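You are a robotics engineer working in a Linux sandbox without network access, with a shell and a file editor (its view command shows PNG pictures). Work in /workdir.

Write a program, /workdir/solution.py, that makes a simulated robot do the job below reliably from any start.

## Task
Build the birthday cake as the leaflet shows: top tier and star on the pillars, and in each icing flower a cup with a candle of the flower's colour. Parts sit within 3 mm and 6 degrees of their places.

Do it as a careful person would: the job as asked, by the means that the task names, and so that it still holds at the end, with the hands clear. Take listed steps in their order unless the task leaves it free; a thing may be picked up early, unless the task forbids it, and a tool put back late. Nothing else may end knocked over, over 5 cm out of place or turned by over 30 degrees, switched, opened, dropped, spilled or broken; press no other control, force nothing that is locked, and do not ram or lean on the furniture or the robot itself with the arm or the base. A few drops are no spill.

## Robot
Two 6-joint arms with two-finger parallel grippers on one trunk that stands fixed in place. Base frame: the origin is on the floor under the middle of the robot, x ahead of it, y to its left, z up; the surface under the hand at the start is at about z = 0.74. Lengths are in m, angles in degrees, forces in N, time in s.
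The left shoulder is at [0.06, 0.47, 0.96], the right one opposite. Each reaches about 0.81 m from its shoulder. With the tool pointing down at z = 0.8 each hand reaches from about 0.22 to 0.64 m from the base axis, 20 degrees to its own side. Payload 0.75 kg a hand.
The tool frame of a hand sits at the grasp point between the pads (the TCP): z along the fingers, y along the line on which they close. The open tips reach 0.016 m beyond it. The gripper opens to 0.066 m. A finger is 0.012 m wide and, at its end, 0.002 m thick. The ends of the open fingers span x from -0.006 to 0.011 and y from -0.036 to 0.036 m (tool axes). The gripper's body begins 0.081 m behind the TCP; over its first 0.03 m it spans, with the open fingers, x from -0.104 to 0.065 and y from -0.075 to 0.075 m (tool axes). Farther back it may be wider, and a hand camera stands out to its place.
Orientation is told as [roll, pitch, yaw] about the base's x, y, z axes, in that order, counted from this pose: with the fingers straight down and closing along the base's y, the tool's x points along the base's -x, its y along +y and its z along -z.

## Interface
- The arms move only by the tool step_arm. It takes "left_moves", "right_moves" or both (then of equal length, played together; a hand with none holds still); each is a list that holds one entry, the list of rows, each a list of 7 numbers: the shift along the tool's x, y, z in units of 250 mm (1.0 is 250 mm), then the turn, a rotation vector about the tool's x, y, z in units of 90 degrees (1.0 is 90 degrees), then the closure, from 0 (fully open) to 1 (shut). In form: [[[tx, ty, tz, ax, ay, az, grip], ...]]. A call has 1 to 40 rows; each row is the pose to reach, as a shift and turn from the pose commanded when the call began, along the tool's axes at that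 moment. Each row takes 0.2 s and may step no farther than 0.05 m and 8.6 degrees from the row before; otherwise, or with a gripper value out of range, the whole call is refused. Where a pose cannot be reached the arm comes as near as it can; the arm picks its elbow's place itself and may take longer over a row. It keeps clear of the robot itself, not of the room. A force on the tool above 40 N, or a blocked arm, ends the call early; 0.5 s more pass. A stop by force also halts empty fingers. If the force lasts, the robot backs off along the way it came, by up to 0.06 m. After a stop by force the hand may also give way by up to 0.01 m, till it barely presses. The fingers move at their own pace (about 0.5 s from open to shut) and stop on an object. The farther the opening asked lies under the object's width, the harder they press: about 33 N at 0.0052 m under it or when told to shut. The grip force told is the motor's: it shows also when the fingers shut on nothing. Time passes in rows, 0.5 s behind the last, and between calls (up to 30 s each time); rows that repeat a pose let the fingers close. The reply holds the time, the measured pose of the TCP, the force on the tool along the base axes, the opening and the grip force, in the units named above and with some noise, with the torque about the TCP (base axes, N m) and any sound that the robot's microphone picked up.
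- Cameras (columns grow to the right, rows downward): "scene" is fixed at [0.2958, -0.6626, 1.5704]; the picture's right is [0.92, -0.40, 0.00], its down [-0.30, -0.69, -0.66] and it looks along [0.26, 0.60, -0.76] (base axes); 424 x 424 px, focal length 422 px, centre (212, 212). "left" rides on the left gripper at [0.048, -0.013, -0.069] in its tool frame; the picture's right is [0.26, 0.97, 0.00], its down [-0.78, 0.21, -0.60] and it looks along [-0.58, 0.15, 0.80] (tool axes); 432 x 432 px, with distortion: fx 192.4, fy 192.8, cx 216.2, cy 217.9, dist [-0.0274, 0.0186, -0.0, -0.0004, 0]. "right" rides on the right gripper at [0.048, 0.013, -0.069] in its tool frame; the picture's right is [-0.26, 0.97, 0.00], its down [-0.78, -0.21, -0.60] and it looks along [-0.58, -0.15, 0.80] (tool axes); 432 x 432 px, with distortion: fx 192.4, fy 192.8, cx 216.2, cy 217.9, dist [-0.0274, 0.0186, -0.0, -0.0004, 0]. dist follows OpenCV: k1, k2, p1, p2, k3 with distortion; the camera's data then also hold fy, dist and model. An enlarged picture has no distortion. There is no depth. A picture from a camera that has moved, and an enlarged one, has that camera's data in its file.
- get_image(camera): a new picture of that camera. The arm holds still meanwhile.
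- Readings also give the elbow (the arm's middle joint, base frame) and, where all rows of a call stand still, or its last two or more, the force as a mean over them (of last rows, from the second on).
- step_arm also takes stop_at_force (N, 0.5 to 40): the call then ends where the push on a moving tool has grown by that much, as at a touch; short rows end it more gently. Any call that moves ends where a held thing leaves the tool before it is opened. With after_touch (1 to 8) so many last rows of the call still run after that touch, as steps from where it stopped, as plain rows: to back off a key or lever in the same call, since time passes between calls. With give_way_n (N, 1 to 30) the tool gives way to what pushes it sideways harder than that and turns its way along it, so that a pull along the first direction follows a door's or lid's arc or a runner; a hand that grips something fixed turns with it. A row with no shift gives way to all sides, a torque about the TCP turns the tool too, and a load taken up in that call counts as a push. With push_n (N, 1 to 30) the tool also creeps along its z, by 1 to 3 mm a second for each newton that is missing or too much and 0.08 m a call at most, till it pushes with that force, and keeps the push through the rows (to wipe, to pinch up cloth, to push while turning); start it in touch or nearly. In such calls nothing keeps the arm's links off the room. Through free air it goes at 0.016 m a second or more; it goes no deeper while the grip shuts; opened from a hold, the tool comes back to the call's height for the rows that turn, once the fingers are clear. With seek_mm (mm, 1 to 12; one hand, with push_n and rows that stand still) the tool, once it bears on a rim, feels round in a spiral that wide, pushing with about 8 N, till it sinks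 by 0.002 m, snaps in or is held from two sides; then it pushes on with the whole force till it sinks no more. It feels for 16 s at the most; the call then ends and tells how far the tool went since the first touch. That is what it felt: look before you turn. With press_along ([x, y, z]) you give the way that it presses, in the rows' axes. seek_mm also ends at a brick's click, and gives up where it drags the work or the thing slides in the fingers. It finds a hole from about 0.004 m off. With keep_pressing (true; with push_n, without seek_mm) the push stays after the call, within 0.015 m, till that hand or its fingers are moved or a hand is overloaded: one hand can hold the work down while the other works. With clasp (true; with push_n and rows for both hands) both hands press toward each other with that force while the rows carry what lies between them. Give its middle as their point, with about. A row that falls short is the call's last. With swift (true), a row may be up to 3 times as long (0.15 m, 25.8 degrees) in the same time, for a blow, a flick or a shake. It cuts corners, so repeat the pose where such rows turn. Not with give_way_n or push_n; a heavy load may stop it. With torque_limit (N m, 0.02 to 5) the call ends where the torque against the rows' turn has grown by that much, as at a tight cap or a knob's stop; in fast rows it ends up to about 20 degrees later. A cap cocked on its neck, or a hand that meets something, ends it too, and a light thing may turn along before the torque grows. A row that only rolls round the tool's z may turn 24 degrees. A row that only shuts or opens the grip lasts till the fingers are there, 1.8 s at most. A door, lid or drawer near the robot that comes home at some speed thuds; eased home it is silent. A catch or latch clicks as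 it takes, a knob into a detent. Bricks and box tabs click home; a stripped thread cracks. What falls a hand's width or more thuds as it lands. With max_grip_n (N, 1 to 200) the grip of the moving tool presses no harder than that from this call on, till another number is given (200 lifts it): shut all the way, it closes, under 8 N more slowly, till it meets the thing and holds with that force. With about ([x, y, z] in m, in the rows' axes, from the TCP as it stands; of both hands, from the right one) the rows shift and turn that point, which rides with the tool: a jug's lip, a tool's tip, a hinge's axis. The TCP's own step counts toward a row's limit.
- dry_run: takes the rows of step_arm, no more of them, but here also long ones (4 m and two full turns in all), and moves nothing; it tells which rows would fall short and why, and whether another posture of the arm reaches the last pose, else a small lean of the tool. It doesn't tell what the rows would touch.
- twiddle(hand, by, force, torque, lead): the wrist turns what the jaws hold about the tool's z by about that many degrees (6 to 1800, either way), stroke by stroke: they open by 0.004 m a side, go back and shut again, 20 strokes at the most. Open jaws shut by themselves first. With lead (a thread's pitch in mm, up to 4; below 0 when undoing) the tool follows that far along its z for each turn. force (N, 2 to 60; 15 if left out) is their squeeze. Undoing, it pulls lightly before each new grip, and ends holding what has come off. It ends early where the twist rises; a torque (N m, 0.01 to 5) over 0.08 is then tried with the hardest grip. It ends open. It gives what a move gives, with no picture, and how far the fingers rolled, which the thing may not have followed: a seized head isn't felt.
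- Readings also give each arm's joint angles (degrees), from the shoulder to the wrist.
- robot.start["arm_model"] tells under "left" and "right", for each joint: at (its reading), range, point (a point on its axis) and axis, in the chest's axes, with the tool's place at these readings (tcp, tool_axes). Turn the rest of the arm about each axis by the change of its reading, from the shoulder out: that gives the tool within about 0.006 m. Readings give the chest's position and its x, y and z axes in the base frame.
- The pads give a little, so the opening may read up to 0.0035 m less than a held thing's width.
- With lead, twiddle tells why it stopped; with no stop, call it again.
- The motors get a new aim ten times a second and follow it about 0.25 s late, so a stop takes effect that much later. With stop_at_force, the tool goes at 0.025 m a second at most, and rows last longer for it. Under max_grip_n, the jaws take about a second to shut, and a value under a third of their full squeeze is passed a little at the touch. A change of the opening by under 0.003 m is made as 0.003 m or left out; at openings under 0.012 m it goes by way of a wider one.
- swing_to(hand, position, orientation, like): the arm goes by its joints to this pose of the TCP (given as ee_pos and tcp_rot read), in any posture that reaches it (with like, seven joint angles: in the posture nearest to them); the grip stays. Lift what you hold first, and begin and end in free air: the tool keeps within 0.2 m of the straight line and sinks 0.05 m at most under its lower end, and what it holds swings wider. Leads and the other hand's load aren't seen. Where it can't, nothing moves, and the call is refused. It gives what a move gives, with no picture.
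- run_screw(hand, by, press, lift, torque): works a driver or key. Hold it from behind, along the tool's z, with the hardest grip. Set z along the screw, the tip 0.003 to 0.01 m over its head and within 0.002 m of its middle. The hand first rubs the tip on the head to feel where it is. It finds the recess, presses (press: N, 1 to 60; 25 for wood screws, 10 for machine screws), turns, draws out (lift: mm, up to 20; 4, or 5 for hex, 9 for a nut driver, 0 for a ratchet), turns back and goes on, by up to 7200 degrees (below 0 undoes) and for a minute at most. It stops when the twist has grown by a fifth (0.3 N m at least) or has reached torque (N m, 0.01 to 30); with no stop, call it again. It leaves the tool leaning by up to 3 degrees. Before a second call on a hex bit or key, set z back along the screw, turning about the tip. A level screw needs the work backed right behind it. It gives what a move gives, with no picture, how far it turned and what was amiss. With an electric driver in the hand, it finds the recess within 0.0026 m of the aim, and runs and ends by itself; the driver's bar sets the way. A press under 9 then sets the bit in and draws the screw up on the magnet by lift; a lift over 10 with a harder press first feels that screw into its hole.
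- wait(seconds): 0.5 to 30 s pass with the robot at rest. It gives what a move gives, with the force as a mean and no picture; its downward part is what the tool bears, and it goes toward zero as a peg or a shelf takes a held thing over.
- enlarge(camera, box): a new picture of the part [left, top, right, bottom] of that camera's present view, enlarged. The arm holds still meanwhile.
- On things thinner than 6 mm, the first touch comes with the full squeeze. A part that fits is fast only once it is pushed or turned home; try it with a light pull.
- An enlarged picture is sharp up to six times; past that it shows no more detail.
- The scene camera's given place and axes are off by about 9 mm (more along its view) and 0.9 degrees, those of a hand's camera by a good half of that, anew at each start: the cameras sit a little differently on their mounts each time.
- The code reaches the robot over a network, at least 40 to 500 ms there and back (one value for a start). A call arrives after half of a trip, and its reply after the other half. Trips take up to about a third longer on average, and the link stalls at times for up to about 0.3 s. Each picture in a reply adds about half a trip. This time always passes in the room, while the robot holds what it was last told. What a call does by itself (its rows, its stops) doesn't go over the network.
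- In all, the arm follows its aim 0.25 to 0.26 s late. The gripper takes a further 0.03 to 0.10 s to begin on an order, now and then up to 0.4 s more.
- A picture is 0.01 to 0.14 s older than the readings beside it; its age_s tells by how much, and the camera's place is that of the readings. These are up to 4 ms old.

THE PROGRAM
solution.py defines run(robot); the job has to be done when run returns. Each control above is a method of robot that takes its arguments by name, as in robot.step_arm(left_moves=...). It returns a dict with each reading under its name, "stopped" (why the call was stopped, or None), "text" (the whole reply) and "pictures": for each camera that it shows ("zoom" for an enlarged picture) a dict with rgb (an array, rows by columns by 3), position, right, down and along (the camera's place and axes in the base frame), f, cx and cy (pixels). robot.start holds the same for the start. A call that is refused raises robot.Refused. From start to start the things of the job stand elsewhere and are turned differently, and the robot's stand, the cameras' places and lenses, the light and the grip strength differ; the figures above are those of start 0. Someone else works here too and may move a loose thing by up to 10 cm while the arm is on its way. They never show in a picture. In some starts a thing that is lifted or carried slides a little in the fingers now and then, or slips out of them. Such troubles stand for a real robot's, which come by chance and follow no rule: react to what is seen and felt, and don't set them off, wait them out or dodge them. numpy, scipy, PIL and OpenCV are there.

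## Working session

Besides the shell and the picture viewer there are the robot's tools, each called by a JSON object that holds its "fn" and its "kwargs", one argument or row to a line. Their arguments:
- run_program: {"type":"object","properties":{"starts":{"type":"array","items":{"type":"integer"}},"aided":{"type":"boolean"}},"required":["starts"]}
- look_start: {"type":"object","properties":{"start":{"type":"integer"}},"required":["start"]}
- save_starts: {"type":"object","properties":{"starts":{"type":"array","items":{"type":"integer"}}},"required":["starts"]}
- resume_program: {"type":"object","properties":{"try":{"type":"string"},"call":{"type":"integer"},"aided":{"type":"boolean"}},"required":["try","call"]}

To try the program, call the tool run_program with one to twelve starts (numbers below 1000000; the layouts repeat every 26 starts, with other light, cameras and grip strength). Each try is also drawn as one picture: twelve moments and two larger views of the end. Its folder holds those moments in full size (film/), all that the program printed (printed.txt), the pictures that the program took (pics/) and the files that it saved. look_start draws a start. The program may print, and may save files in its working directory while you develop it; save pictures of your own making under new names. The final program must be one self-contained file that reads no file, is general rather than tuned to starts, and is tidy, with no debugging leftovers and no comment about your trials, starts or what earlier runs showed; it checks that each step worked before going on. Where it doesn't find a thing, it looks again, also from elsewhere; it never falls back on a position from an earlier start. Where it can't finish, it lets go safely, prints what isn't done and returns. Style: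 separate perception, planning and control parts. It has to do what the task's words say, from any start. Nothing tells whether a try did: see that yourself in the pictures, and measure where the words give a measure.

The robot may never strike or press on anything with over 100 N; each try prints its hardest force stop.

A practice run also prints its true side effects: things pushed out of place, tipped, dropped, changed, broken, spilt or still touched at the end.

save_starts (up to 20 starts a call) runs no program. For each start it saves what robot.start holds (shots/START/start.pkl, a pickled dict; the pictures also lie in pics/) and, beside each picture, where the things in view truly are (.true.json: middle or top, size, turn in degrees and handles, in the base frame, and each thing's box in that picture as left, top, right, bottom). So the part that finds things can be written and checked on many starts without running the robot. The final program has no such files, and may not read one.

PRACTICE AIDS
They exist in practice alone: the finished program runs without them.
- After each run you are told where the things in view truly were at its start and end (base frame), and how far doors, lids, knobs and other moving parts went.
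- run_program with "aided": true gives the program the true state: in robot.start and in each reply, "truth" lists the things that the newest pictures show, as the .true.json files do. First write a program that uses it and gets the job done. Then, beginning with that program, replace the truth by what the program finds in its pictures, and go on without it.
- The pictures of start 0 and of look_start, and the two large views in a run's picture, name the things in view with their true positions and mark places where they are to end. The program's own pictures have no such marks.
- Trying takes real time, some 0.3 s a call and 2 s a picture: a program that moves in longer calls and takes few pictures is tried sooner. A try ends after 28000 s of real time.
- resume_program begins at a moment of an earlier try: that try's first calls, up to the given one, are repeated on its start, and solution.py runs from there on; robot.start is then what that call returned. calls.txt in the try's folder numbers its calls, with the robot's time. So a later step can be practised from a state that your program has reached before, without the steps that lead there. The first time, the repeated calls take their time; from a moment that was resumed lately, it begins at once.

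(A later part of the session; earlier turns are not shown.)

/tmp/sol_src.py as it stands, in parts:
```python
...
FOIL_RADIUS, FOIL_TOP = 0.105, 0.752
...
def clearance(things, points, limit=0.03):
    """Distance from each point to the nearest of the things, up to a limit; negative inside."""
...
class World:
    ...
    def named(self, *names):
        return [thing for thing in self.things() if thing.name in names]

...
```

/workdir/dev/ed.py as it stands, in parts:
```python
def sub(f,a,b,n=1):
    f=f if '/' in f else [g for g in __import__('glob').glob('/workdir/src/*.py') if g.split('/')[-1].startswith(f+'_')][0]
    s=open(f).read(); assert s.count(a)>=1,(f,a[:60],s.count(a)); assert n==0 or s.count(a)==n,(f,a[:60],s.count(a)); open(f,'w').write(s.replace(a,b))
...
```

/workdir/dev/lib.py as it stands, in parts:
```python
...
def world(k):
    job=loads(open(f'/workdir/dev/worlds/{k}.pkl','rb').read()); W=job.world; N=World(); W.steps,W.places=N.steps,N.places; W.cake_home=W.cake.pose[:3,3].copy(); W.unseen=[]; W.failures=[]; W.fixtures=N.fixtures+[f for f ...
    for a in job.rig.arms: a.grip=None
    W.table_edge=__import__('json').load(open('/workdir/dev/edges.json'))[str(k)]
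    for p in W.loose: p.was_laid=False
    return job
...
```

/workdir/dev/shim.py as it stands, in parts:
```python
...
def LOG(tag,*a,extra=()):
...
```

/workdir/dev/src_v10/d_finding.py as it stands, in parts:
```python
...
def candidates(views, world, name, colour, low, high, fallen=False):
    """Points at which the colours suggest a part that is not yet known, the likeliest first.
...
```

View /workdir/pics/o.png

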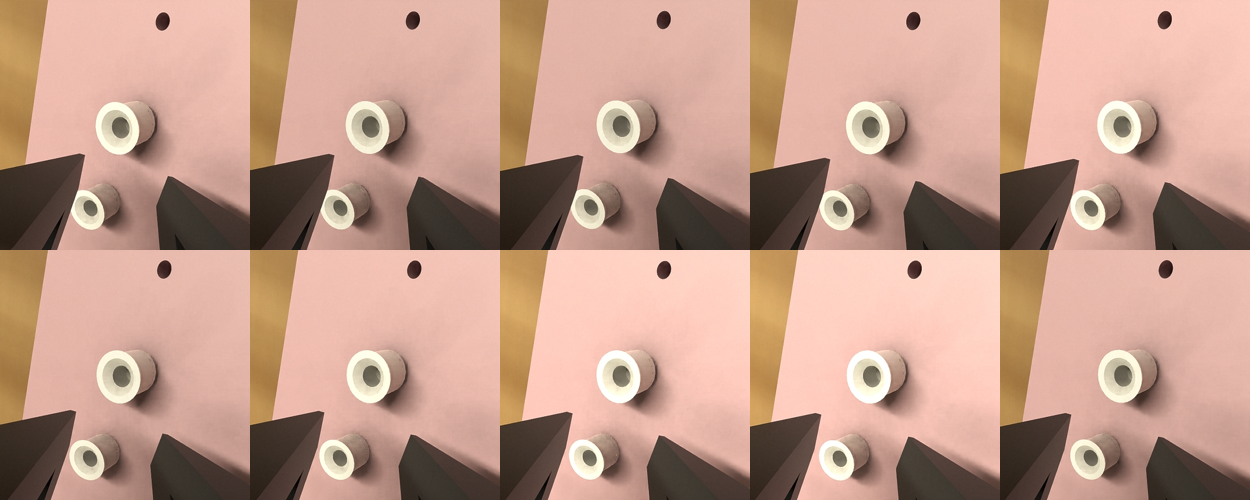

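```bash
cd /workdir; ls; ls src; wc -l src/*; python3 dev/final.py /tmp/final_check.py
```

```text
dev
mont.py
pics
runs
shots
solution.py
src
start0
a_geometry.py
b_models.py
c_fitting.py
d_finding.py
f_planning.py
g_moves.py
h_control.py
i_scout.py
j_handling.py
k_job.py
   219 src/a_geometry.py
   513 src/b_models.py
   219 src/c_fitting.py
   402 src/d_finding.py
   206 src/f_planning.py
   419 src/g_moves.py
   322 src/h_control.py
   398 src/i_scout.py
   168 src/j_handling.py
   157 src/k_job.py
  3023 total
unused local outlines {'eye'}
unused local gather {'vote'}
unused const FOIL_TOP
attrs never read set()
undefined set()
long lines [1696, 1962] lines 2989
```

```bash
cd /workdir; grep -n "FOIL_TOP" src/*; grep -n "vote" src/*; sed -n '1696p;1962p' /tmp/final_check.py; cat dev/final.py; cat dev/build.sh; cat dev/x8.py
```

```text
src/b_models.py:8:FOIL_RADIUS, FOIL_TOP = 0.105, 0.752
src/c_fitting.py:203:    votes, shown = np.zeros((len(poses), len(offsets))), np.zeros((len(poses), 1))
src/c_fitting.py:211:            votes[index], shown[index] = weights[some] @ overlay * some.step, weights.sum()
src/c_fitting.py:212:    return votes, shown
src/c_fitting.py:217:    votes, shown = map(sum, zip(*(overlays(shape, poses, offsets, view, scenery, blur) for view in views)))
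src/c_fitting.py:218:    shares = votes / (shown + 5)
src/d_finding.py:89:    def votes(self, spots, pose):
src/d_finding.py:94:        votes = np.zeros(self.x.shape, np.float32)
src/d_finding.py:100:                    votes[max(-y, 0):high - max(y, 0), max(-x, 0):wide - max(x, 0)] += source * (weight / len(points))
src/d_finding.py:101:        return cv2.blur(votes, (3, 3))
src/d_finding.py:111:    def above_halo(self, votes, radius):
src/d_finding.py:112:        """How far votes stand above those on a ring round them."""
src/d_finding.py:115:        wide, (rows, columns) = np.pad(votes, pad, mode="edge"), votes.shape
src/d_finding.py:116:        return votes - sum(wide[y:y + rows, x:x + columns] for x, y in ring + pad) * (1.3 / len(ring))
src/d_finding.py:118:    def peaks(self, poses, votes, count=1, apart=0.0):
src/d_finding.py:119:        """The best placings of the poses by their votes, as (vote, pose), a distance apart."""
src/d_finding.py:121:        for index, own in enumerate(votes):
src/d_finding.py:132:        return self.peaks(poses, (self.votes(spots, pose) for pose in poses), count, apart)
src/d_finding.py:136:    """The level pose near a point at which the flowers best match the colours, with its vote."""
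src/d_finding.py:163:    found = [(vote, Thing("board", BOARD, pose)) for vote, pose in
src/d_finding.py:174:    found += [(vote, Thing("leaflet", LEAFLET, pose)) for vote, pose in
src/d_finding.py:176:    things = [thing for vote, thing in found if vote > 0.3]
src/d_finding.py:211:    votes = (mosaic.above_halo(mosaic.votes([(look.format(colour), shown, 1.0)], pose), across + 8 * MM) * where
src/d_finding.py:213:    return [(vote, apply(pose, kind.middle))
src/d_finding.py:214:            for vote, pose in mosaic.peaks(poses, votes, 12, max(across, 0.016)) if vote > 0.04]
src/d_finding.py:303:    own_votes, own_shown = overlays(part.shape, swung, slides, own, [], 1 * MM)
src/d_finding.py:304:    votes, shown = overlays(part.shape, swung, (slides[:, None] + misses).reshape(-1, 3), other, [], 1 * MM)
src/d_finding.py:305:    shares = (own_votes[..., None] + votes.reshape(len(spins), len(slides), -1)) / (own_shown + shown + 5)[..., None]
src/i_scout.py:217:        for vote, point in candidates(views, self.world, place.name, place.colour, low, high, fallen):
src/i_scout.py:222:                LOG('examined', place, float(vote), point / MM, part and part.colour, part is not None)
    spots.append(on_table[clearance(world.named("board", "cake", "leaflet"), on_table, 0.1) > kind.shape.radius + 0.015])
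        for moved, aside in ((none, none), (way / 2, none), (way, none), (none, back), (none, back + up), (way, back + up)):
"""builds the final file: src without LOG / CHECKPOINT statements"""
import ast,glob,sys,re
src=''.join(open(f).read() for f in sorted(glob.glob('/workdir/src/[a-z]_*.py')))
tree=ast.parse(src); drop=set()
def islog(n): return isinstance(n,ast.Expr) and isinstance(n.value,ast.Call) and getattr(n.value.func,'id','') in('LOG','CHECKPOINT')
for n in ast.walk(tree):
    if islog(n): drop|=set(range(n.lineno,n.end_lineno+1))
    if isinstance(n,(ast.For,ast.If)) and all(islog(b) for b in n.body) and not n.orelse: drop|=set(range(n.lineno,n.end_lineno+1))
out=''.join(l for i,l in enumerate(src.splitlines(True),1) if i not in drop)
tree=ast.parse(out)
assert 'LOG' not in out and 'CHECKPOINT' not in out, [l for l in out.split('\n') if 'LOG' in l or 'CHECKPOINT' in l]
# unused names
import collections
names=collections.Counter(re.findall(r'[A-Za-z_][A-Za-z_0-9]*',out))
for n in ast.walk(tree):
    if isinstance(n,(ast.FunctionDef,ast.ClassDef)) and names[n.name]<2 and not n.name.startswith('__') and n.name!='run': print('unused def',n.name)
    if isinstance(n,ast.FunctionDef):
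        st={m.id for m in ast.walk(n) if isinstance(m,ast.Name) and isinstance(m.ctx,ast.Store)}|{a.arg for a in n.args.args}
        ld={m.id for m in ast.walk(n) if isinstance(m,ast.Name) and isinstance(m.ctx,ast.Load)}
        u=st-ld-{'_','self'}
        if u: print('unused local',n.name,u)
for n in tree.body:
    if isinstance(n,ast.Assign):
        for m in ast.walk(n):
            if isinstance(m,ast.Name) and isinstance(m.ctx,ast.Store) and names[m.id]<2: print('unused const',m.id)
    if isinstance(n,(ast.Import,ast.ImportFrom)):
        for a in n.names:
            if names[a.asname or a.name]<2: print('unused import',a.name)
stored={m.attr for m in ast.walk(tree) if isinstance(m,ast.Attribute) and isinstance(m.ctx,ast.Store)}
loaded={m.attr for m in ast.walk(tree) if isinstance(m,ast.Attribute) and isinstance(m.ctx,ast.Load)}
print('attrs never read',stored-loaded)
# undefined names
import builtins
defined=set(dir(builtins))|{m.id for m in ast.walk(tree) if isinstance(m,ast.Name) and isinstance(m.ctx,ast.Store)}|{m.name for m in ast.walk(tree) if isinstance(m,(ast.FunctionDef,ast.ClassDef,ast.ExceptHandler))}|{m.arg for m in ast.walk(tree) if isinstance(m,ast.arg)}|{a.asname or a.name for n in tree.body if isinstance(n,(ast.Import,ast.ImportFrom)) for a in n.names}
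print('undefined',{m.id for m in ast.walk(tree) if isinstance(m,ast.Name)}-defined)
print('long lines',[i for i,l in enumerate(out.split('\n'),1) if len(l)>120], 'lines',out.count('\n'))
open(sys.argv[1] if len(sys.argv)>1 else '/workdir/dev/final_out.py','w').write(out)
#!/bin/bash
cd /workdir; cat src/[a-z]_*.py dev/shim.py dev/$1 > solution.py; python3 -c "import ast;ast.parse(open('/workdir/solution.py').read())"
def main(robot):
    job=Job(robot); setjob(job); job.build(); job.finish()
    print('# setbacks',job.setbacks,'undone',[str(p) for p in job.world.places if not p.part])
run=dev(main)
```

```bash
cd /workdir; cat src/j_handling.py src/k_job.py
```

```text
# ======================================================================================
# The job: handling the parts and the cake
# ======================================================================================

class Handler:
    """Takes the parts, puts them in or lays them down, and pushes the cake."""

    def __init__(self, scout):
        self.scout, self.pilot, self.rig, self.world = scout, scout.pilot, scout.rig, scout.world

    def take(self, transfer):
        """Takes a loose part, and lifts it."""
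        rig, arm, part, grip = self.rig, transfer.arm, transfer.part, transfer.grip
        self.pilot.make_way(arm, part.centre)
        self.pilot.open(arm, grip.opening)
        self.pilot.hover(arm, on_its_rest(part) @ transfer.grasp, part.kind.rise)
        change = self.scout.confirm(arm, part)
        if length(change[:3]) > 5 * MM or length(change[3:]) > 6 * DEG:
            raise Trouble(f"a {part.name} has shifted")
        if not self.seize(transfer, part.pose, -Z, 7 * MM):
            self.let_go(arm, grip.opening, part.kind.rise)
            raise Lost(part, "could not be taken")
        self.world.loose.remove(part)
        if not rig.draw_out(arm, part.kind.rise):
            part.snags += 1
            self.world.loose.append(part)
            self.let_go(arm, grip.opening, part.kind.rise)
            raise Trouble(f"a {part.name} sticks in its hole")

    def seize(self, transfer, pose, ahead, leeway):
        """Brings the open fingers round a part at a pose and shuts them; returns whether they hold it.

        They may be held up short of it by a leeway.
        """
        arm, part, goal = transfer.arm, transfer.part, pose @ transfer.grasp
        left = self.rig.approach(arm, PADS, goal, ahead)
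        if left > leeway:
            LOG('blocked', part.name, difference(arm.tool, goal))
            return False
        if left > 2 * MM:
            LOG('eased', float(left / MM))
            self.rig.ease(arm, shift(-(left + 0.5 * MM) * ahead) @ goal)
        self.rig.shut(arm, part.kind.squeeze)
        LOG('gripped', part.name, difference(arm.tool, goal), arm.opening)
        if transfer.grip.is_met_at(arm.opening):
            within_pads = difference(inverse(arm.tool) @ goal, np.eye(4)) * [1, 0, 1, 0, 1, 0]
            arm.load, arm.grip, arm.hold = part, transfer.grip, twist(within_pads) @ inverse(transfer.grasp)
        return arm.load is part

    def hand_over(self, giving):
        """Passes the held part to the other hand, in the air."""
        rig, giver, part = self.rig, giving.arm, giving.part
        taking, pose = self.meet(giving)
        taker = taking.arm
        rig.open(taker, taking.grip.opening)
        taken = self.seize(taking, pose, (pose @ taking.grasp)[:3, 2], 4 * MM)
        leaving = giver if taken else taker
        rig.open(leaving, (giving if taken else taking).grip.opening)
        rig.line(leaving, leaving.tool @ STAND_OFF)
        self.pilot.go_home(leaving)
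        if not taken:
            raise Trouble(f"the {part.name} could not be handed over")

    def meet(self, giving):
        """Brings the empty hand before the part in the other one; returns how and where it is to take it."""
        giver, part, taking, taker = giving.arm, giving.part, giving.sequel, giving.sequel.arm
        self.pilot.go_home(taker)
        self.rig.open(taker, taking.grip.opening)
        self.pilot.hover(giver, giving.goal @ inverse(giver.hold), 0.0)
        for _ in range(3):
            self.pilot.hover(taker, part.pose @ taking.grasp @ STAND_OFF, 0.0)
            mismatch = self.scout.measure_offered(giver, taker)
            taking = easiest(self.rig.arms, self.world, lambda planner: planner.receiving(giving))
            change = difference(part.pose @ taking.grasp @ STAND_OFF, taker.tool)
            LOG('meet', change, float(taking.cost))
            if length(change[:3]) < 12 * MM and length(change[3:]) < 12 * DEG:
                return taking, shift(mismatch) @ part.pose
        raise Trouble(f"the hands could not be brought together at the {part.name}")

    def let_go(self, arm, opening, rise):
        """Opens the fingers, and draws them up past the part by steps that keep them off it."""
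        start = arm.tool
        self.rig.open(arm, opening)
        for share in (0.15, 0.4, 0.7, 1.0):
            self.rig.line(arm, shift(share * rise * Z) @ start)

    def lay(self, transfer):
        """Lays the held part down, and sees where it has come to rest."""
        arm, part = transfer.arm, transfer.part
        tool = shift(1 * MM * Z) @ transfer.goal @ inverse(arm.hold)
        self.pilot.make_way(arm, tool[:3, 3])
        self.pilot.hover(arm, tool, part.kind.rise)
        self.rig.approach(arm, PADS, tool)
        LOG('laid', difference(arm.tool, tool))
        part.pose = shift((transfer.goal - part.pose)[2, 3] * Z) @ part.pose
        part.was_laid, arm.load = True, None
        self.world.loose.append(part)
        self.let_go(arm, arm.grip.opening, part.kind.rise)
        self.scout.confirm(arm, part)

    def put(self, transfer):
        """Puts the held part in its place, and sees that it sits."""
        arm, part, place = transfer.arm, transfer.part, transfer.place
        turned = self.align(transfer)
        if not self.insert(arm, place, turned):
            self.rig.line(arm, shift(part.kind.rise * Z) @ self.world.seat(place) @ turned @ inverse(arm.hold))
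            raise Trouble(f"the {place} did not go in")
        part.pose, place.part = self.world.seat(place) @ turned, part
        self.let_go(arm, arm.grip.opening, part.kind.rise)
        self.scout.check_seat(place)

    def align(self, transfer):
        """Brings the held part over its place, seen by both cameras; returns its turn in the place."""
        arm, part, place, rise = transfer.arm, transfer.part, transfer.place, transfer.part.kind.rise
        watcher, cake = self.rig.other(arm), self.world.cake
        for _ in range(3):
            turned = turn(Z, yaw_of(transfer.goal) - yaw_of(cake.pose))
            self.pilot.hover(arm, transfer.goal @ inverse(arm.hold), rise)
            self.scout.post_watcher(arm, place)
            self.scout.measure_held(arm, place)
            planned = self.world.seat(place) @ turned
            transfer = easiest(self.rig.arms, self.world, lambda planner: planner.onward(arm, [place], planned))
            change = difference(shift(rise * Z) @ transfer.goal, part.pose)
            clear = room(watcher, watcher.q, letting_go(arm, transfer.goal @ inverse(arm.hold))) > 0
            if clear and length(change[:3]) < 10 * MM and length(change[3:]) < 8 * DEG:
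                return turn(Z, yaw_of(transfer.goal) - yaw_of(cake.pose))
        raise Trouble(f"the {part.name} could not be brought over its place")

    def insert(self, arm, place, turned):
        """Feeds the held part down into its place; returns whether it went in."""
        rig, part, depth = self.rig, arm.load, place.kind.depth

        def over_seat(height):
            return shift(height * Z) @ self.world.seat(place) @ turned

        for gap in (0.013, 0.009):
            rig.line(arm, over_seat(depth + gap) @ inverse(arm.hold))
        self.scout.measure_held(arm, place, thorough=True)
        LOG('aligned', difference(part.pose, over_seat(depth + gap)))
        if lean_of(part.pose) > 4 * DEG:
            return False
        tip, point = part.kind.tip, apply(arm.hold, part.kind.tip)
        if not rig.aim_at(arm, point, apply(over_seat(depth), tip)):
            return False
        left = rig.feed(arm, point, apply(over_seat(-1 * MM), tip), 0.004) - 1 * MM
        LOG('in', left / MM, difference(part.pose, over_seat(0)))
        return left < 0.45 * depth

    def push(self, push):
        """Slides the cake by its foil."""
        rig, arm, ahead, cake = self.rig, push.arm, unit(push.way), self.world.cake
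        back, gone = shift(-PUSH_GAP * ahead), 0.0
        self.pilot.go_home(rig.other(arm))
        rig.shut(arm)
        self.pilot.hover(arm, back @ push.tool, PUSH_RISE)
        if arm.shortfall is None:
            arm.shortfall = rig.feel_table(arm, FINGERTIP, back @ push.tool)
            rig.line(arm, shift(PUSH_RISE * Z) @ back @ push.tool)
        touch = shift(-arm.shortfall * Z) @ push.tool
        if rig.approach(arm, FINGERTIP, back @ touch) < 3 * MM:
            gone = rig.shove(arm, FINGERTIP, touch, push.way)
            self.world.move_cake(shift(ahead * max(0.0, gone - 2 * MM)) @ cake.pose)
            rig.ease(arm, back @ shift(gone * ahead + 2 * MM * Z) @ touch)
        rig.lift(arm, PUSH_RISE)
        if gone < min(0.015, length(push.way) / 2):
            raise Trouble("the cake could not be pushed")


class Job:
    """Builds the cake move by move, and gets over setbacks."""

    STEPS, SETBACKS = 160, 45

    def __init__(self, robot):
        self.rig, self.world = Rig(robot), World()
        self.pilot = Pilot(self.rig, self.world)
        self.scout = Scout(self.pilot)
        self.handler = Handler(self.scout)
        self.setbacks, self.surveys, self.impasses = 0, 0, 0
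        self.tries_with_load, self.passes = 0, 0    # since the held part was taken; passes from hand to hand
        self.cake_in_doubt, self.inspected = False, False
        self.pusher = None    # the arm that has pushed the cake since it was last seen

    def build(self):
        for _ in range(self.STEPS):
            self.pilot.site = None
            try:
                if self.setbacks > self.SETBACKS or not self.advance():
                    return
            except (Trouble, np.linalg.LinAlgError) as trouble:
                self.note(trouble)

    def note(self, trouble):
        print(f"Setback: {trouble}.")
        LOG('SETBACK', str(trouble))
        self.setbacks += 1
        self.cake_in_doubt |= isinstance(trouble, CakeMoved)
        if self.pilot.site is not None:
            self.world.failures.append(self.pilot.site)
        if isinstance(trouble, Lost):
            self.world.lose([trouble.part])

    def advance(self):
        """Does the next thing that is due; returns False if there is none."""
        world, places = self.world, self.world.open_places()
        holder = next((arm for arm in self.rig.arms if arm.load), None)
        if world.cake_home is None:
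            with self.pilot.keeping_off(LOW_THINGS):
                self.scout.calibrate()
        elif self.pusher:
            if not self.scout.look_for_cake(self.pusher, (0.2, 0.25), 0.03):
                self.scout.locate_cake(self.pusher)
            self.pusher = None
        elif self.cake_in_doubt:
            self.follow_cake(holder)
        elif holder:
            self.carry_out(self.way_on(holder, places))
        elif world.lost:
            with self.pilot.keeping_off(LOW_THINGS):
                self.scout.search(world.lost.pop())
        elif self.surveys < 3 and any(world.missing(step[0]) > 0 for step in world.steps):
            self.survey()
        elif places and not world.parts_for(places[0]):
            self.supply(places[0])
        elif places:
            self.carry_out(self.next_move(places))
        elif not self.inspected:
            self.scout.inspect()
            self.inspected = True
        elif not world.cake_is_home():
            self.carry_out(self.plan(lambda planner: planner.push(world.cake_home, 0.09)))
        else:
            return False
        return True

    def survey(self):
        """Looks over the table for the parts that are not known, each time from elsewhere."""
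        self.surveys += 1
        with self.pilot.keeping_off(LOW_THINGS):
            self.scout.survey(SURVEY_DISTANCES[self.surveys - 1], fallen=self.surveys > 1)
        CHECKPOINT('surveyed')

    def supply(self, place):
        """Seeks a part for a place; in the end, gives the place up."""
        if self.surveys < len(SURVEY_DISTANCES) and self.world.missing(place) > 0:
            self.survey()
        else:
            self.world.give_up(place)

    def next_move(self, places):
        """The next move for the places. Where there is none, their parts are looked at anew before one is given up."""
        try:
            return self.plan(lambda planner: planner.next_move(places))
        except Trouble:
            self.impasses += 1
            self.world.failures = []
            if self.impasses % 3:
                self.world.lose(self.world.parts_for(places[0]))
            else:
                self.world.give_up(places[0])
            raise

    def plan(self, question):
        return easiest(self.rig.arms, self.world, question)

    def way_on(self, arm, places):
        """What to do with a part in a hand: put it in, pass it on, fetch the cake nearer, or lay it down."""
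        part = arm.load
        places = [place for place in places if place.takes(part)]
        questions = [lambda planner: (planner.onward(arm, places)
                                      or planner.patience >= self.passes and planner.handover(places, part)),
                     Planner.fetch_cake,
                     lambda planner: part.kind.rolls and planner.handover([], part)]
        self.tries_with_load += 1
        for question in questions if places and self.tries_with_load < (9 if part.kind.rolls else 5) else ():
            with contextlib.suppress(Trouble):
                return self.plan(question)
        return self.plan(lambda planner: planner.setting_down(arm))

    def carry_out(self, move):
        CHECKPOINT('move')
        if isinstance(move, Push):
            LOG('PUSH', move.arm.hand, move.way / MM)
            self.pusher = move.arm
            return self.handler.push(move)
        LOG('TRANSFER', move.arm.hand, move.part.name, move.part.centre / MM, move.place or ('HAND' if move.sequel else 'LAY'), move.goal[:3, 3] / MM, float(move.cost), (move.part.kind.grips + move.part.kind.other_grips).index(move.grip))
        if not move.arm.load:
            self.tries_with_load, self.passes = 0 if move.sequel else 1, 0
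            self.handler.take(move)
        if move.place:
            self.handler.put(move)
        elif move.sequel:
            self.handler.hand_over(move)
            self.passes += 1
        else:
            self.handler.lay(move)

    def follow_cake(self, holder):
        """Finds the cake again; a long way that someone else has moved it is not to be undone."""
        world, before = self.world, self.world.cake.pose[:3, 3].copy()
        self.scout.locate_cake(self.rig.other(holder) if holder else self.pilot.nearest_arm(before))
        self.cake_in_doubt = False
        if length(way := world.cake.pose[:3, 3] - before) > 0.04:
            world.cake_home = world.cake_home + way

    def finish(self):
        """Lays down what is still held, takes the hands clear, and tells what is not done."""
        for arm in self.rig.arms:
            with contextlib.suppress(Trouble):
                if arm.load:
                    self.handler.lay(self.plan(lambda planner: planner.setting_down(arm)))
            with contextlib.suppress(Trouble):
                self.pilot.go_home(arm)
        undone = [str(place) for place in self.world.places if not place.part]
        undone += ["looking the cake over"] * (not self.inspected)
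        undone += ["setting the cake back"] * (self.world.cake_home is not None and not self.world.cake_is_home())
        print(f"Not done: {', '.join(undone)}." if undone else "The cake is built.")


def run(robot):
    job = Job(robot)
    job.build()
    job.finish()
```

```bash
cd /workdir; sed -n 205,232p src/i_scout.py; grep -n "on_table\[clearance" -B6 -A4 src/*.py; grep -n "for moved, aside" -B6 -A8 src/*.py; cat dev/ed.py; cat src/h_control.py
```

```text
        for board in self.world.named("board"):
            if clearance([board], point, 0.08) < 0.06:
                views = self.overview(board.centre, 0.17, (0.26, 0.33), 4)
                for seen in find_fixtures(views, self.world.cake, 0.5):
                    LOG('board', seen.name, difference(facing_like(seen.pose, board.pose), board.pose))
                    moved = clearance([board], apply(seen.pose, seen.shape.corners)).max() > 4 * MM
                    if moved and self.world.known_as(seen) is board:
                        self.world.move_board(board, seen.pose)

    def gather(self, place, views, low, high, fallen=False):
        """Examines what looks like a missing part for a place, till none is missing."""
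        misses = 0
        for vote, point in candidates(views, self.world, place.name, place.colour, low, high, fallen):
            if self.world.missing(place) <= 0 or misses == 4:
                break
            if clearance(self.world.loose, point) > 2 * MM:
                part = self.examine(place.name, point)
                LOG('examined', place, float(vote), point / MM, part and part.colour, part is not None)
                if part:
                    self.world.loose.append(part)
                misses += part is None

    def examine(self, name, point, spread=0.012):
        """The part that close views from several sides show at a point, or None."""
        kind, world, views = KINDS[name], self.world, []
        arm = self.pilot.nearest_arm(point)
        for steepness in (0.8, 0.7, 0.55, 0.7):
            try:
src/g_moves.py-133-    kind = part.kind
src/g_moves.py-134-    x, y = combinations([-0.05, 0.0, 0.05], [-0.09, -0.045, 0.0, 0.045, 0.09])
src/g_moves.py-135-    spots = [apply(board.pose, np.c_[x, y, 0 * x]) for board in world.named("board")]
src/g_moves.py-136-    nearest = max(0.26, world.table_edge + 0.03 + kind.shape.radius)
src/g_moves.py-137-    x, y = combinations(nearest + np.arange(5) * 0.04, np.arange(-0.12, 0.13, 0.04))
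src/g_moves.py-138-    on_table = np.c_[x, y, 0 * x + TABLE_Z]
src/g_moves.py:139:    spots.append(on_table[clearance(world.named("board", "cake", "leaflet"), on_table, 0.1) > kind.shape.radius + 0.015])
src/g_moves.py-140-    spots, others = np.vstack(spots), [thing for thing in world.loose if thing is not part]
src/g_moves.py-141-    spots = spots[clearance(others, spots + 0.01 * Z, 0.1) > kind.shape.radius + 0.015]
src/g_moves.py-142-    lying = shift(-apply(kind.stances[0], kind.shape.centre) * [1, 1, 0]) @ kind.stances[0]
src/g_moves.py-143-    yaws = [-15, 0, 15, 165, 180, 195] if kind.rolls else range(0, 360, 20)    # not towards the table's edge
src/g_moves.py-399-        veer, tilt, spin = combinations(
src/g_moves.py-400-            np.arange(-75, 76, 15) * DEG, np.arange(25, 61, 5) * DEG, np.arange(4) * 90 * DEG)
src/g_moves.py-401-        touch = cake[:3, 3] * [1, 1, 0] - ahead * (FOIL_RADIUS + 2 * MM) + (TABLE_Z + 6 * MM) * Z
src/g_moves.py-402-        tools = shift(touch) @ tool_attitude(bearing(way) + veer, tilt, spin) @ shift(-FINGERTIP)
src/g_moves.py-403-        back, up, none = -PUSH_GAP * ahead, PUSH_RISE * Z, np.zeros(3)
src/g_moves.py-404-        offsets, scenes = [], []
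src/g_moves.py:405:        for moved, aside in ((none, none), (way / 2, none), (way, none), (none, back), (none, back + up), (way, back + up)):
src/g_moves.py-406-            offsets.append(moved + aside)
src/g_moves.py-407-            scenes.append([Thing("icing", ICING, thing.pose) if thing.name == "cake" and not aside.any() else thing
src/g_moves.py-408-                           for thing in self.world.around(cake=shift(moved) @ cake)])
src/g_moves.py-409-        stations = Stations(arm, shift(np.array(offsets)) @ tools[:, None], scenes, 1 * MM)
src/g_moves.py-410-        stations.cost = np.nan_to_num(awkwardness(stations.q).max(-1), nan=np.inf, posinf=np.inf) + 0.2 * veer ** 2
src/g_moves.py-411-        return self.wary(stations)
src/g_moves.py-412-
src/g_moves.py-413-
def sub(f,a,b,n=1):
    f=f if '/' in f else [g for g in __import__('glob').glob('/workdir/src/*.py') if g.split('/')[-1].startswith(f+'_')][0]
    s=open(f).read(); assert s.count(a)>=1,(f,a[:60],s.count(a)); assert n==0 or s.count(a)==n,(f,a[:60],s.count(a)); open(f,'w').write(s.replace(a,b))
def between(f,a,z,b):
    f=[g for g in __import__('glob').glob('/workdir/src/*.py') if g.split('/')[-1].startswith(f+'_')][0]
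    s=open(f).read(); assert s.count(a)==1,(a,s.count(a)); i=s.index(a); j=s.index(z,i+len(a)) if z else len(s); open(f,'w').write(s[:i]+b+s[j:])


# ======================================================================================
# Control: the arms with their soft, sticking joints, and their cameras
# ======================================================================================

GIVE = np.array([1.7, 0.0, 0.75, 2.8, 1.2, 0.0]) * DEG    # of each joint to a push on the cake, per metre of lever


class Lost(Trouble):
    """A part is not where it was, in the fingers or on the table."""

    def __init__(self, part, message):
        super().__init__(f"a {part.name} {message}")
        self.part = part


class Arm:
    """What is known of one arm: its readings, what it was last told, and what it holds."""

    def __init__(self, hand, readings):
        self.hand, self.kinematics = hand, Kinematics(hand)
        self.home = np.array([-10 if hand == "left" else 10, -15, 92, 0, 88, 0]) * DEG
        self.q, self.closure, self.squeeze = None, 0.0, 200
        self.load, self.hold = None, None    # a held part, and its pose in the tool frame
        self.grip = None                     # how it is held
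        self.lens, self.balance = readings["pictures"][hand], None
        self.shortfall = None                # how far the fingertips end above where they are reckoned to be
        self.update(readings)
        self.guess_command()

    def update(self, readings):
        told = Rotation.from_euler("xyz", readings[f"{self.hand}_tcp_rot"], degrees=True).as_matrix()
        tool = make_pose(told, readings[f"{self.hand}_ee_pos"]) @ TOOL_DOWN
        self.q = self.kinematics.read(readings[f"{self.hand}_joint angles"], tool)
        self.opening = readings[f"{self.hand}_opening"]

    def guess_command(self):
        """After a stop the command is not known exactly; the next journey sets it anew."""
        self.command = self.kinematics.nominal(self.q - self.kinematics.friction(self.q).mean(0))
        self.sure, self.band_errors = False, np.zeros((2, 6))

    @property
    def tool(self):
        return self.kinematics.tool(self.q)

    @property
    def eye(self):
        return apply(self.tool, self.kinematics.eye()[:3, 3])

    @property
    def aim(self):
        return self.kinematics.nominal_joints(self.command)

    @property
    def held_down(self):
        """How far the tool is below where friction alone could keep it."""
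        free = self.aim + np.clip(self.q - self.aim, *self.kinematics.friction(self.q))
        return (self.kinematics.tool(free) - self.tool)[2, 3]

    def levers(self, point):
        """How a point of the tool moves with each joint (rows)."""
        places = apply(self.kinematics.tool(self.q + np.vstack([np.zeros(6), np.eye(6) * 1e-4])), point)
        return (places[1:] - places[0]) / 1e-4

    def postures(self, tools):
        """Joint readings for tool poses, even a little outside the working ranges."""
        q = self.kinematics.nominal_joints(inverse(self.kinematics.base()) @ np.array(tools))
        if np.isnan(q).any():
            raise Trouble(f"the {self.hand} arm cannot reach so far")
        return q - self.kinematics.errors[:6]

    def band(self, q):
        return [edge + error for edge, error in zip(self.kinematics.friction(q), self.band_errors)]

    def learn_band(self, moved):
        """A joint that has just moved rests at the trailing edge of its friction band."""
        off, (low, high) = self.q - self.aim, self.band(self.q)
        trailing = [(moved > 0.08 * DEG) & (2 * off < low + high), (moved < -0.08 * DEG) & (2 * off > low + high)]
        trust = np.where([off < low, off > high], 0.8, 0.4 * np.array(trailing))
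        self.band_errors = np.clip(self.band_errors + trust * (off - [low, high]), -1.5 * DEG, 1.5 * DEG)
        if np.abs(moved).max() > 8 * DEG:
            self.band_errors *= 0.3

    def aims_for(self, postures):
        """Aims that draw the joints through the postures in spite of weight and friction."""
        postures = np.vstack([self.q, postures])
        low, high = self.band(postures)
        shares = [np.clip((self.q - self.aim - low[0]) / (high[0] - low[0]), 0, 1)]
        for step in np.diff(postures, axis=0):
            shares.append(np.clip(shares[-1] - step / (0.1 * DEG), 0, 1))
        return (postures - low - np.array(shares) * (high - low))[1:]

    def command_for(self, point, goal):
        """The command, shifted but not turned, that brings a point of the tool towards a goal."""
        probes = np.vstack([np.zeros(3), np.eye(3) * MM])
        aims = self.kinematics.nominal_joints(shift(probes) @ self.command)
        by_shift, by_joint, way = (aims[1:] - aims[0]).T / MM, self.levers(point).T, goal - apply(self.tool, point)
        off, (low, high), step = self.q - aims[0], self.band(self.q), np.zeros(3)
        for _ in range(30):
            pulled = off - by_shift @ step
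            moved = np.clip(pulled, np.minimum(low, off), np.maximum(high, off)) - pulled
            step += 0.6 * (way - by_joint @ moved)
        if not np.isfinite(step).all():
            raise Trouble(f"the {self.hand} arm is at the end of its reach")
        return shift(step) @ self.command

    def true_camera(self, told):
        """The true pose of the camera for the pose that a picture is told with."""
        return self.kinematics.tool(self.kinematics.joints_at(told)) @ self.kinematics.eye()


def told_pose(picture):
    axes = np.array([picture["right"], picture["down"], picture["along"]]).T
    return make_pose(Rotation.from_matrix(axes).as_matrix(), picture["position"])


class Rig:
    """Moves the arms and takes their pictures."""

    def __init__(self, robot):
        self.robot = robot
        self.arms = [Arm(hand, robot.start) for hand in HANDS]
        self.moves = 0

    def other(self, arm):
        return self.arms[arm is self.arms[0]]

    def call(self, name, **arguments):
        try:
            reply = getattr(self.robot, name)(**arguments)
        except self.robot.Refused as refusal:
            raise Trouble(f"{name} was refused: {refusal}") from None
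        if "left_ee_pos" in reply:
            self.moves += 1
            for arm in self.arms:
                arm.update(reply)
                if arm.load:
                    arm.load.pose = arm.tool @ arm.hold
        return reply

    def play(self, commands, **options):
        """Sends rows of commanded poses, given for one arm or, equally many, for both."""
        for first in range(0, len(next(iter(commands.values()))), 40):
            moves, before = {}, {arm: arm.q for arm in commands}
            for arm, poses in commands.items():
                poses = np.array(poses[first:first + 40])
                steps = difference(inverse(arm.command) @ poses, np.eye(4)) / np.repeat([0.25, np.pi / 2], 3)
                moves[f"{arm.hand}_moves"] = [np.c_[steps, [arm.closure] * len(steps)].tolist()]
            reply = self.call("step_arm", **moves, **options)
            for arm, poses in commands.items():
                arm.command = poses[first:first + 40][-1]
                arm.learn_band(arm.q - before[arm])
                if reply["stopped"] or "out of reach" in reply["text"]:
                    arm.guess_command()
            for arm in self.arms:
                if arm.load and not arm.grip.is_met_at(arm.opening, 0.3):
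                    part, arm.load = arm.load, None
                    raise Lost(part, "slipped out of the fingers")
            if reply["stopped"]:
                raise Trouble(f"the arm was stopped: {reply['stopped']}")
            for arm in commands if "out of reach" in reply["text"] else ():
                self.resume(arm)

    def rows(self, arm, postures, pace):
        """Commanded poses that lead through the postures at a pace (metres a row)."""
        aims = np.vstack([arm.aim, arm.aims_for(postures)])
        aims = np.vstack([np.linspace(a, b, 4, endpoint=False) for a, b in zip(aims, aims[1:])] + [aims[-1]])
        poses = arm.kinematics.nominal(aims)
        steps = difference(poses[1:], poses[:-1])
        effort = np.max([length(steps[:, :3]) / pace, length(steps[:, 3:]) / (8 * DEG),
                         np.abs(np.diff(aims, axis=0)).max(1) / (12 * DEG)], axis=0)
        effort = np.r_[0, np.cumsum(effort + 1e-9)]
        at = np.linspace(0, effort[-1], int(effort[-1]) + 2)[1:]
        return list(arm.kinematics.nominal(np.stack([np.interp(at, effort, a) for a in aims.T], -1)))

    def travel(self, arm, waypoints, pace=0.045):
        """Goes through free air, evenly by the joints from each posture to the next."""
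        self.resume(arm)
        for goal in waypoints:
            self.play({arm: self.rows(arm, np.linspace(arm.q, goal, 12)[1:], pace)})

    def resume(self, arm):
        """Makes the command known again by naming a pose where the arm stands."""
        if not arm.sure:
            aim = arm.q - arm.kinematics.friction(arm.q).mean(0)
            pose = arm.kinematics.nominal(aim)
            angles = Rotation.from_matrix((pose @ TOOL_DOWN)[:3, :3]).as_euler("xyz", degrees=True)
            self.call("swing_to", hand=arm.hand, position=pose[:3, 3].tolist(), orientation=angles.tolist(),
                      like=np.insert(np.degrees(aim * arm.kinematics.signs), 2, 0).tolist())
            arm.command, arm.sure = pose, True

    def line(self, arm, goal, pace=0.012):
        """Moves the tool straight to a pose."""
        start = arm.tool
        way = difference(goal, start)
        shares = np.linspace(0, 1, int(length(way[:3]) / 0.004) + 3)[1:]
        self.play({arm: self.rows(arm, arm.postures([nudged(start, way * s) for s in shares]), pace)})

    def lift(self, arm, height, pace=0.012):
        self.line(arm, shift(height * Z) @ arm.tool, pace)

    def draw_out(self, arm, height):
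        """Lifts a held part, at first by short steps; returns False, with the part set back, if it sticks."""
        start = arm.tool
        for step in np.array([2, 3, 4, 4, 4]) * MM:
            self.line(arm, shift(((arm.tool - start)[2, 3] + step) * Z) @ start, 0.008)
            LOG('   up', difference(arm.tool, start)[:3] / MM, float(arm.held_down / MM))
            if arm.held_down > 8 * MM:
                self.ease(arm, start)
                return False
        self.line(arm, shift(height * Z) @ start, 0.008)
        return True

    def ease(self, arm, goal):
        """Moves the tool to a pose nearby, and no longer presses or pulls."""
        arm.band_errors = np.zeros((2, 6))
        self.line(arm, goal)

    def shove(self, arm, point, touch, way):
        """Pushes the cake along a level way from the tool pose of the touch; returns how far it went.

        The joints are braced for the push, and the point of the tool is aimed a little low, most where the
        load sets in. The push ends early where that point rises or is held up.
        """
        ahead, gone, lag = unit(way), 0.0, 0.0
        self.line(arm, touch)
        for count in range(40):
            if count < 2:
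                arm.band_errors -= GIVE / 2 * (arm.levers(point) @ ahead)
            step, before = min(6 * MM, length(way) - gone), gone
            self.line(arm, shift((gone + step) * ahead - (4.5 if count == 1 else 3) * MM * Z) @ touch)
            off = apply(arm.tool, point) - apply(touch, point)
            gone = off @ ahead
            lag = max(0.0, lag + step - 1.3 * (gone - before))
            LOG('   shove', (off - gone * ahead) / MM, float(gone / MM), float(lag / MM))
            if gone > length(way) - 2 * MM or off[2] > 3 * MM or lag > 0.02:
                break
        return gone

    def creep(self, arm, point, goal, step):
        """One fine step of a point of the tool, steering sideways for a goal; returns where it is then."""
        here = apply(arm.tool, point)
        aside = goal - here - (goal - here) @ unit(step) * unit(step)
        way = arm.command_for(point, here + step + 0.6 * aside)[:3, 3] - arm.command[:3, 3]
        count = int(length(way) / 0.006) + 1
        self.play({arm: [shift(way * (n + 1) / count) @ arm.command for n in range(count)]})
        return apply(arm.tool, point)

    def feed(self, arm, point, goal, stride, ahead=-Z):
        """Feeds a point of the tool ahead to a goal, steering sideways; returns the way that is left.

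        The joints never turn back. A tool that falls behind is bearing on something, and ends it.
        """
        left, lag = (goal - apply(arm.tool, point)) @ ahead, 0.0
        for _ in range(40):
            if left < 0.6 * MM or lag > 4 * MM:
                break
            step, before = min(left, np.clip(left / 2, 2 * MM, stride)), left
            here = self.creep(arm, point, goal, step * ahead)
            left = (goal - here) @ ahead
            lag = max(0.0, lag + step - 1.3 * (before - left))
            LOG('   down', (here - goal) / MM, lag / MM)
        return left

    def approach(self, arm, point, goal, ahead=-Z):
        """Comes up to a tool pose along a direction; returns the way that is left."""
        way = (goal - arm.tool)[:3, 3] @ ahead
        for gone in (0.007, 0.014):
            self.line(arm, shift((gone - way) * ahead) @ goal)
        return self.feed(arm, point, apply(goal, point), 0.01, ahead)

    def feel_table(self, arm, point, tool):
        """Feels for the table under a tool pose; returns how far a point of the tool sank below its reckoned top."""
        deepest = 8 * MM
        self.approach(arm, point, tool)
        left = self.feed(arm, point, np.r_[apply(tool, point)[:2], TABLE_Z - deepest], 2 * MM)
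        LOG('felt', arm.hand, float((left - deepest) / MM))
        self.ease(arm, shift(4 * MM * Z) @ tool)
        return max(0.0, deepest - left)

    def aim_at(self, arm, point, mouth):
        """Steers a point of the tool down to just over the mouth of a hole; returns whether it got there."""
        start = shift(mouth + 9 * MM * Z - apply(arm.tool, point)) @ arm.tool
        for _ in range(40):
            off, turned = apply(arm.tool, point) - mouth, length(difference(arm.tool, start)[3:]) > 3 * DEG
            LOG('   centre', off / MM, *['T'] * int(turned))
            if off[2] < 3.2 * MM and length(off[:2]) < 0.8 * MM and not turned:
                return True
            if off[2] < 1.5 * MM or turned:
                self.line(arm, start)
            else:
                self.creep(arm, point, mouth, -Z * np.clip(0.4 * (off[2] - 2 * MM), 0.5 * MM, 2 * MM))
        return False

    def open(self, arm, opening):
        arm.load, arm.closure = None, float(np.clip(1 - opening / FULL_OPENING, 0, 1))
        self.play({arm: [arm.command] * 2})

    def shut(self, arm, squeeze=200):
        options = {"max_grip_n": squeeze} if squeeze != arm.squeeze else {}
        arm.closure, arm.squeeze = 1.0, squeeze
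        self.play({arm: [arm.command] * 2}, **options)

    def picture(self, arm, target=None, radius=0.0):
        """A view from an arm's camera: the whole of it, or enlarged round a ball."""
        if target is None:
            picture = self.call("get_image", camera=arm.hand)["pictures"][arm.hand]
        else:
            whole = View(arm.lens, arm.tool @ arm.kinematics.eye())
            pixels = whole.project(target + radius * np.vstack([whole.pose[:3, :2].T, -whole.pose[:3, :2].T]))
            half = np.clip(np.ptp(pixels, axis=0).max() / 2, 36, whole.size.min() / 2)
            middle = np.clip(pixels.mean(0), half, whole.size - half)
            box = np.rint(np.r_[middle - half, middle + half]).astype(int).tolist()
            picture = self.call("enlarge", camera=arm.hand, box=box)["pictures"]["zoom"]
        told = told_pose(picture)
        hands = [thing for a in self.arms for thing in arm_things(a, a.q, a.opening)]
        view = View(picture, arm.true_camera(told), (arm.hand, self.moves), hands)
        if arm.balance is None and target is None:
            arm.balance = colour_balance(view)
        view.told, view.balance = told, view.balance if arm.balance is None else arm.balance
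        return view
```

```bash
cd /workdir; cat > dev/e50.py <<'EOF'
from ed import *
sub('b',"FOIL_RADIUS, FOIL_TOP = 0.105, 0.752","FOIL_RADIUS = 0.105")
sub('i',"for vote, point in candidates(views, self.world, place.name","for _, point in candidates(views, self.world, place.name")
sub('i',"LOG('examined', place, float(vote), point","LOG('examined', place, point")
sub('g',"""    spots.append(on_table[clearance(world.named("board", "cake", "leaflet"), on_table, 0.1) > kind.shape.radius + 0.015])
    spots, others = np.vstack(spots), [thing for thing in world.loose if thing is not part]
    spots = spots[clearance(others, spots + 0.01 * Z, 0.1) > kind.shape.radius + 0.015]
""","""    needed = kind.shape.radius + 0.015
    spots.append(on_table[clearance(world.named("board", "cake", "leaflet"), on_table, 0.1) > needed])
    spots, others = np.vstack(spots), [thing for thing in world.loose if thing is not part]
    spots = spots[clearance(others, spots + 0.01 * Z, 0.1) > needed]
""")
sub('g',"""        for moved, aside in ((none, none), (way / 2, none), (way, none), (none, back), (none, back + up), (way, back + up)):
""","""        for moved, aside in ((none, none), (way / 2, none), (way, none),
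                             (none, back), (none, back + up), (way, back + up)):
""")
EOF
cd dev && python3 e50.py && cd .. && python3 dev/final.py /tmp/final_check.py && dev/build.sh x8.py && grep -n "candidates(" src/*.py; sed -n 195,216p src/d_finding.py; cat dev/sb.sh dev/lg.sh
```

```text
unused local outlines {'eye'}
attrs never read set()
undefined set()
long lines [] lines 2991
src/d_finding.py:188:def candidates(views, world, name, colour, low, high, fallen=False):
src/i_scout.py:217:        for _, point in candidates(views, self.world, place.name, place.colour, low, high, fallen):
    mosaic = Mosaic(views, low, high, ignored=known)
    on_board = mosaic.footprint(world.named("board"))
    from_cake = np.hypot(mosaic.x - world.cake.pose[0, 3], mosaic.y - world.cake.pose[1, 3])
    surfaces = [(BOARD_TOP, on_board), (TABLE_Z, ~on_board)]
    surfaces += [(z, from_cake < radius) for z, radius in world.ledges() if fallen]
    stances = kind.stances if fallen or name in ("cup", "plate", "tier") else []
    ways = [(z, stance, where * 0.8 ** rank) for z, where in surfaces for rank, stance in enumerate(stances)]
    ways += [(BOARD_TOP, kind.in_hole, on_board)] * (kind.in_hole is not None)
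    poses, allowed = [], []
    for z, stance, where in ways:
        long = abs(stance[2, 2]) < 0.5 and np.ptp(shown[:, 2]) > 0.02
        centred = shift(-apply(stance, kind.middle) * [1, 1, 0]) @ stance
        for yaw in np.arange(0, 180, 15 if long else 180) * DEG:
            poses.append(planar(0, 0, z, yaw) @ centred)
            allowed.append(where)
    across = np.ptp(kind.shape.corners[:, 0])
    votes = (mosaic.above_halo(mosaic.votes([(look.format(colour), shown, 1.0)], pose), across + 8 * MM) * where
             for pose, where in zip(poses, allowed))
    return [(vote, apply(pose, kind.middle))
            for vote, pose in mosaic.peaks(poses, votes, 12, max(across, 0.016)) if vote > 0.04]


#!/bin/bash
# setbacks of a run batch, grouped
for d in /workdir/runs/$1_start${2:-*}; do echo "== ${d##*start}: $(grep -a SETBACK $d/full.txt | sed 's/.*[^0-9]\([0-9]*\) SETBACK/\1/; s/ SETBACK//; s/\(.\{70\}\).*/\1/' | awk '{n=$1; $1=""; if($0==p){c++} else {if(p!="")printf "%s%s%s;", f,p,(c>1?" x"c:""); p=$0;f=n;c=1}} END{printf "%s%s%s", f,p,(c>1?" x"c:"")}')"; done
#!/bin/bash
# lg.sh RUN START FIRST LAST [d]  : log lines between two calls; with d also the feed steps
python3 - "$@" <<'P'
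import sys,re
run,start,a,b=sys.argv[1],sys.argv[2],int(sys.argv[3]),int(sys.argv[4])
for l in open(f'/workdir/runs/{int(run):03d}_start{start}/full.txt'):
    if l.startswith(('Setback','   !')): continue
    s=re.sub(r'(d: [^;]*; [0-9.e-]* |c: [^;]*; )','',l) if len(sys.argv)<6 else l
    m=re.search(r'(\d+) [a-zA-Z]',re.sub(r'^(@\d+ |[a-z]: [^;]*; ([0-9.e-]* (?=\d+ |[a-z]:))?|f: \[[^]]*\] )*','',l))
    if m and a<=int(m[1])<=b: print(re.sub(r'-0\.0\b','0',s).replace('0.0 ','0 ').replace('0.0;','0;')[:420].rstrip())
P
```

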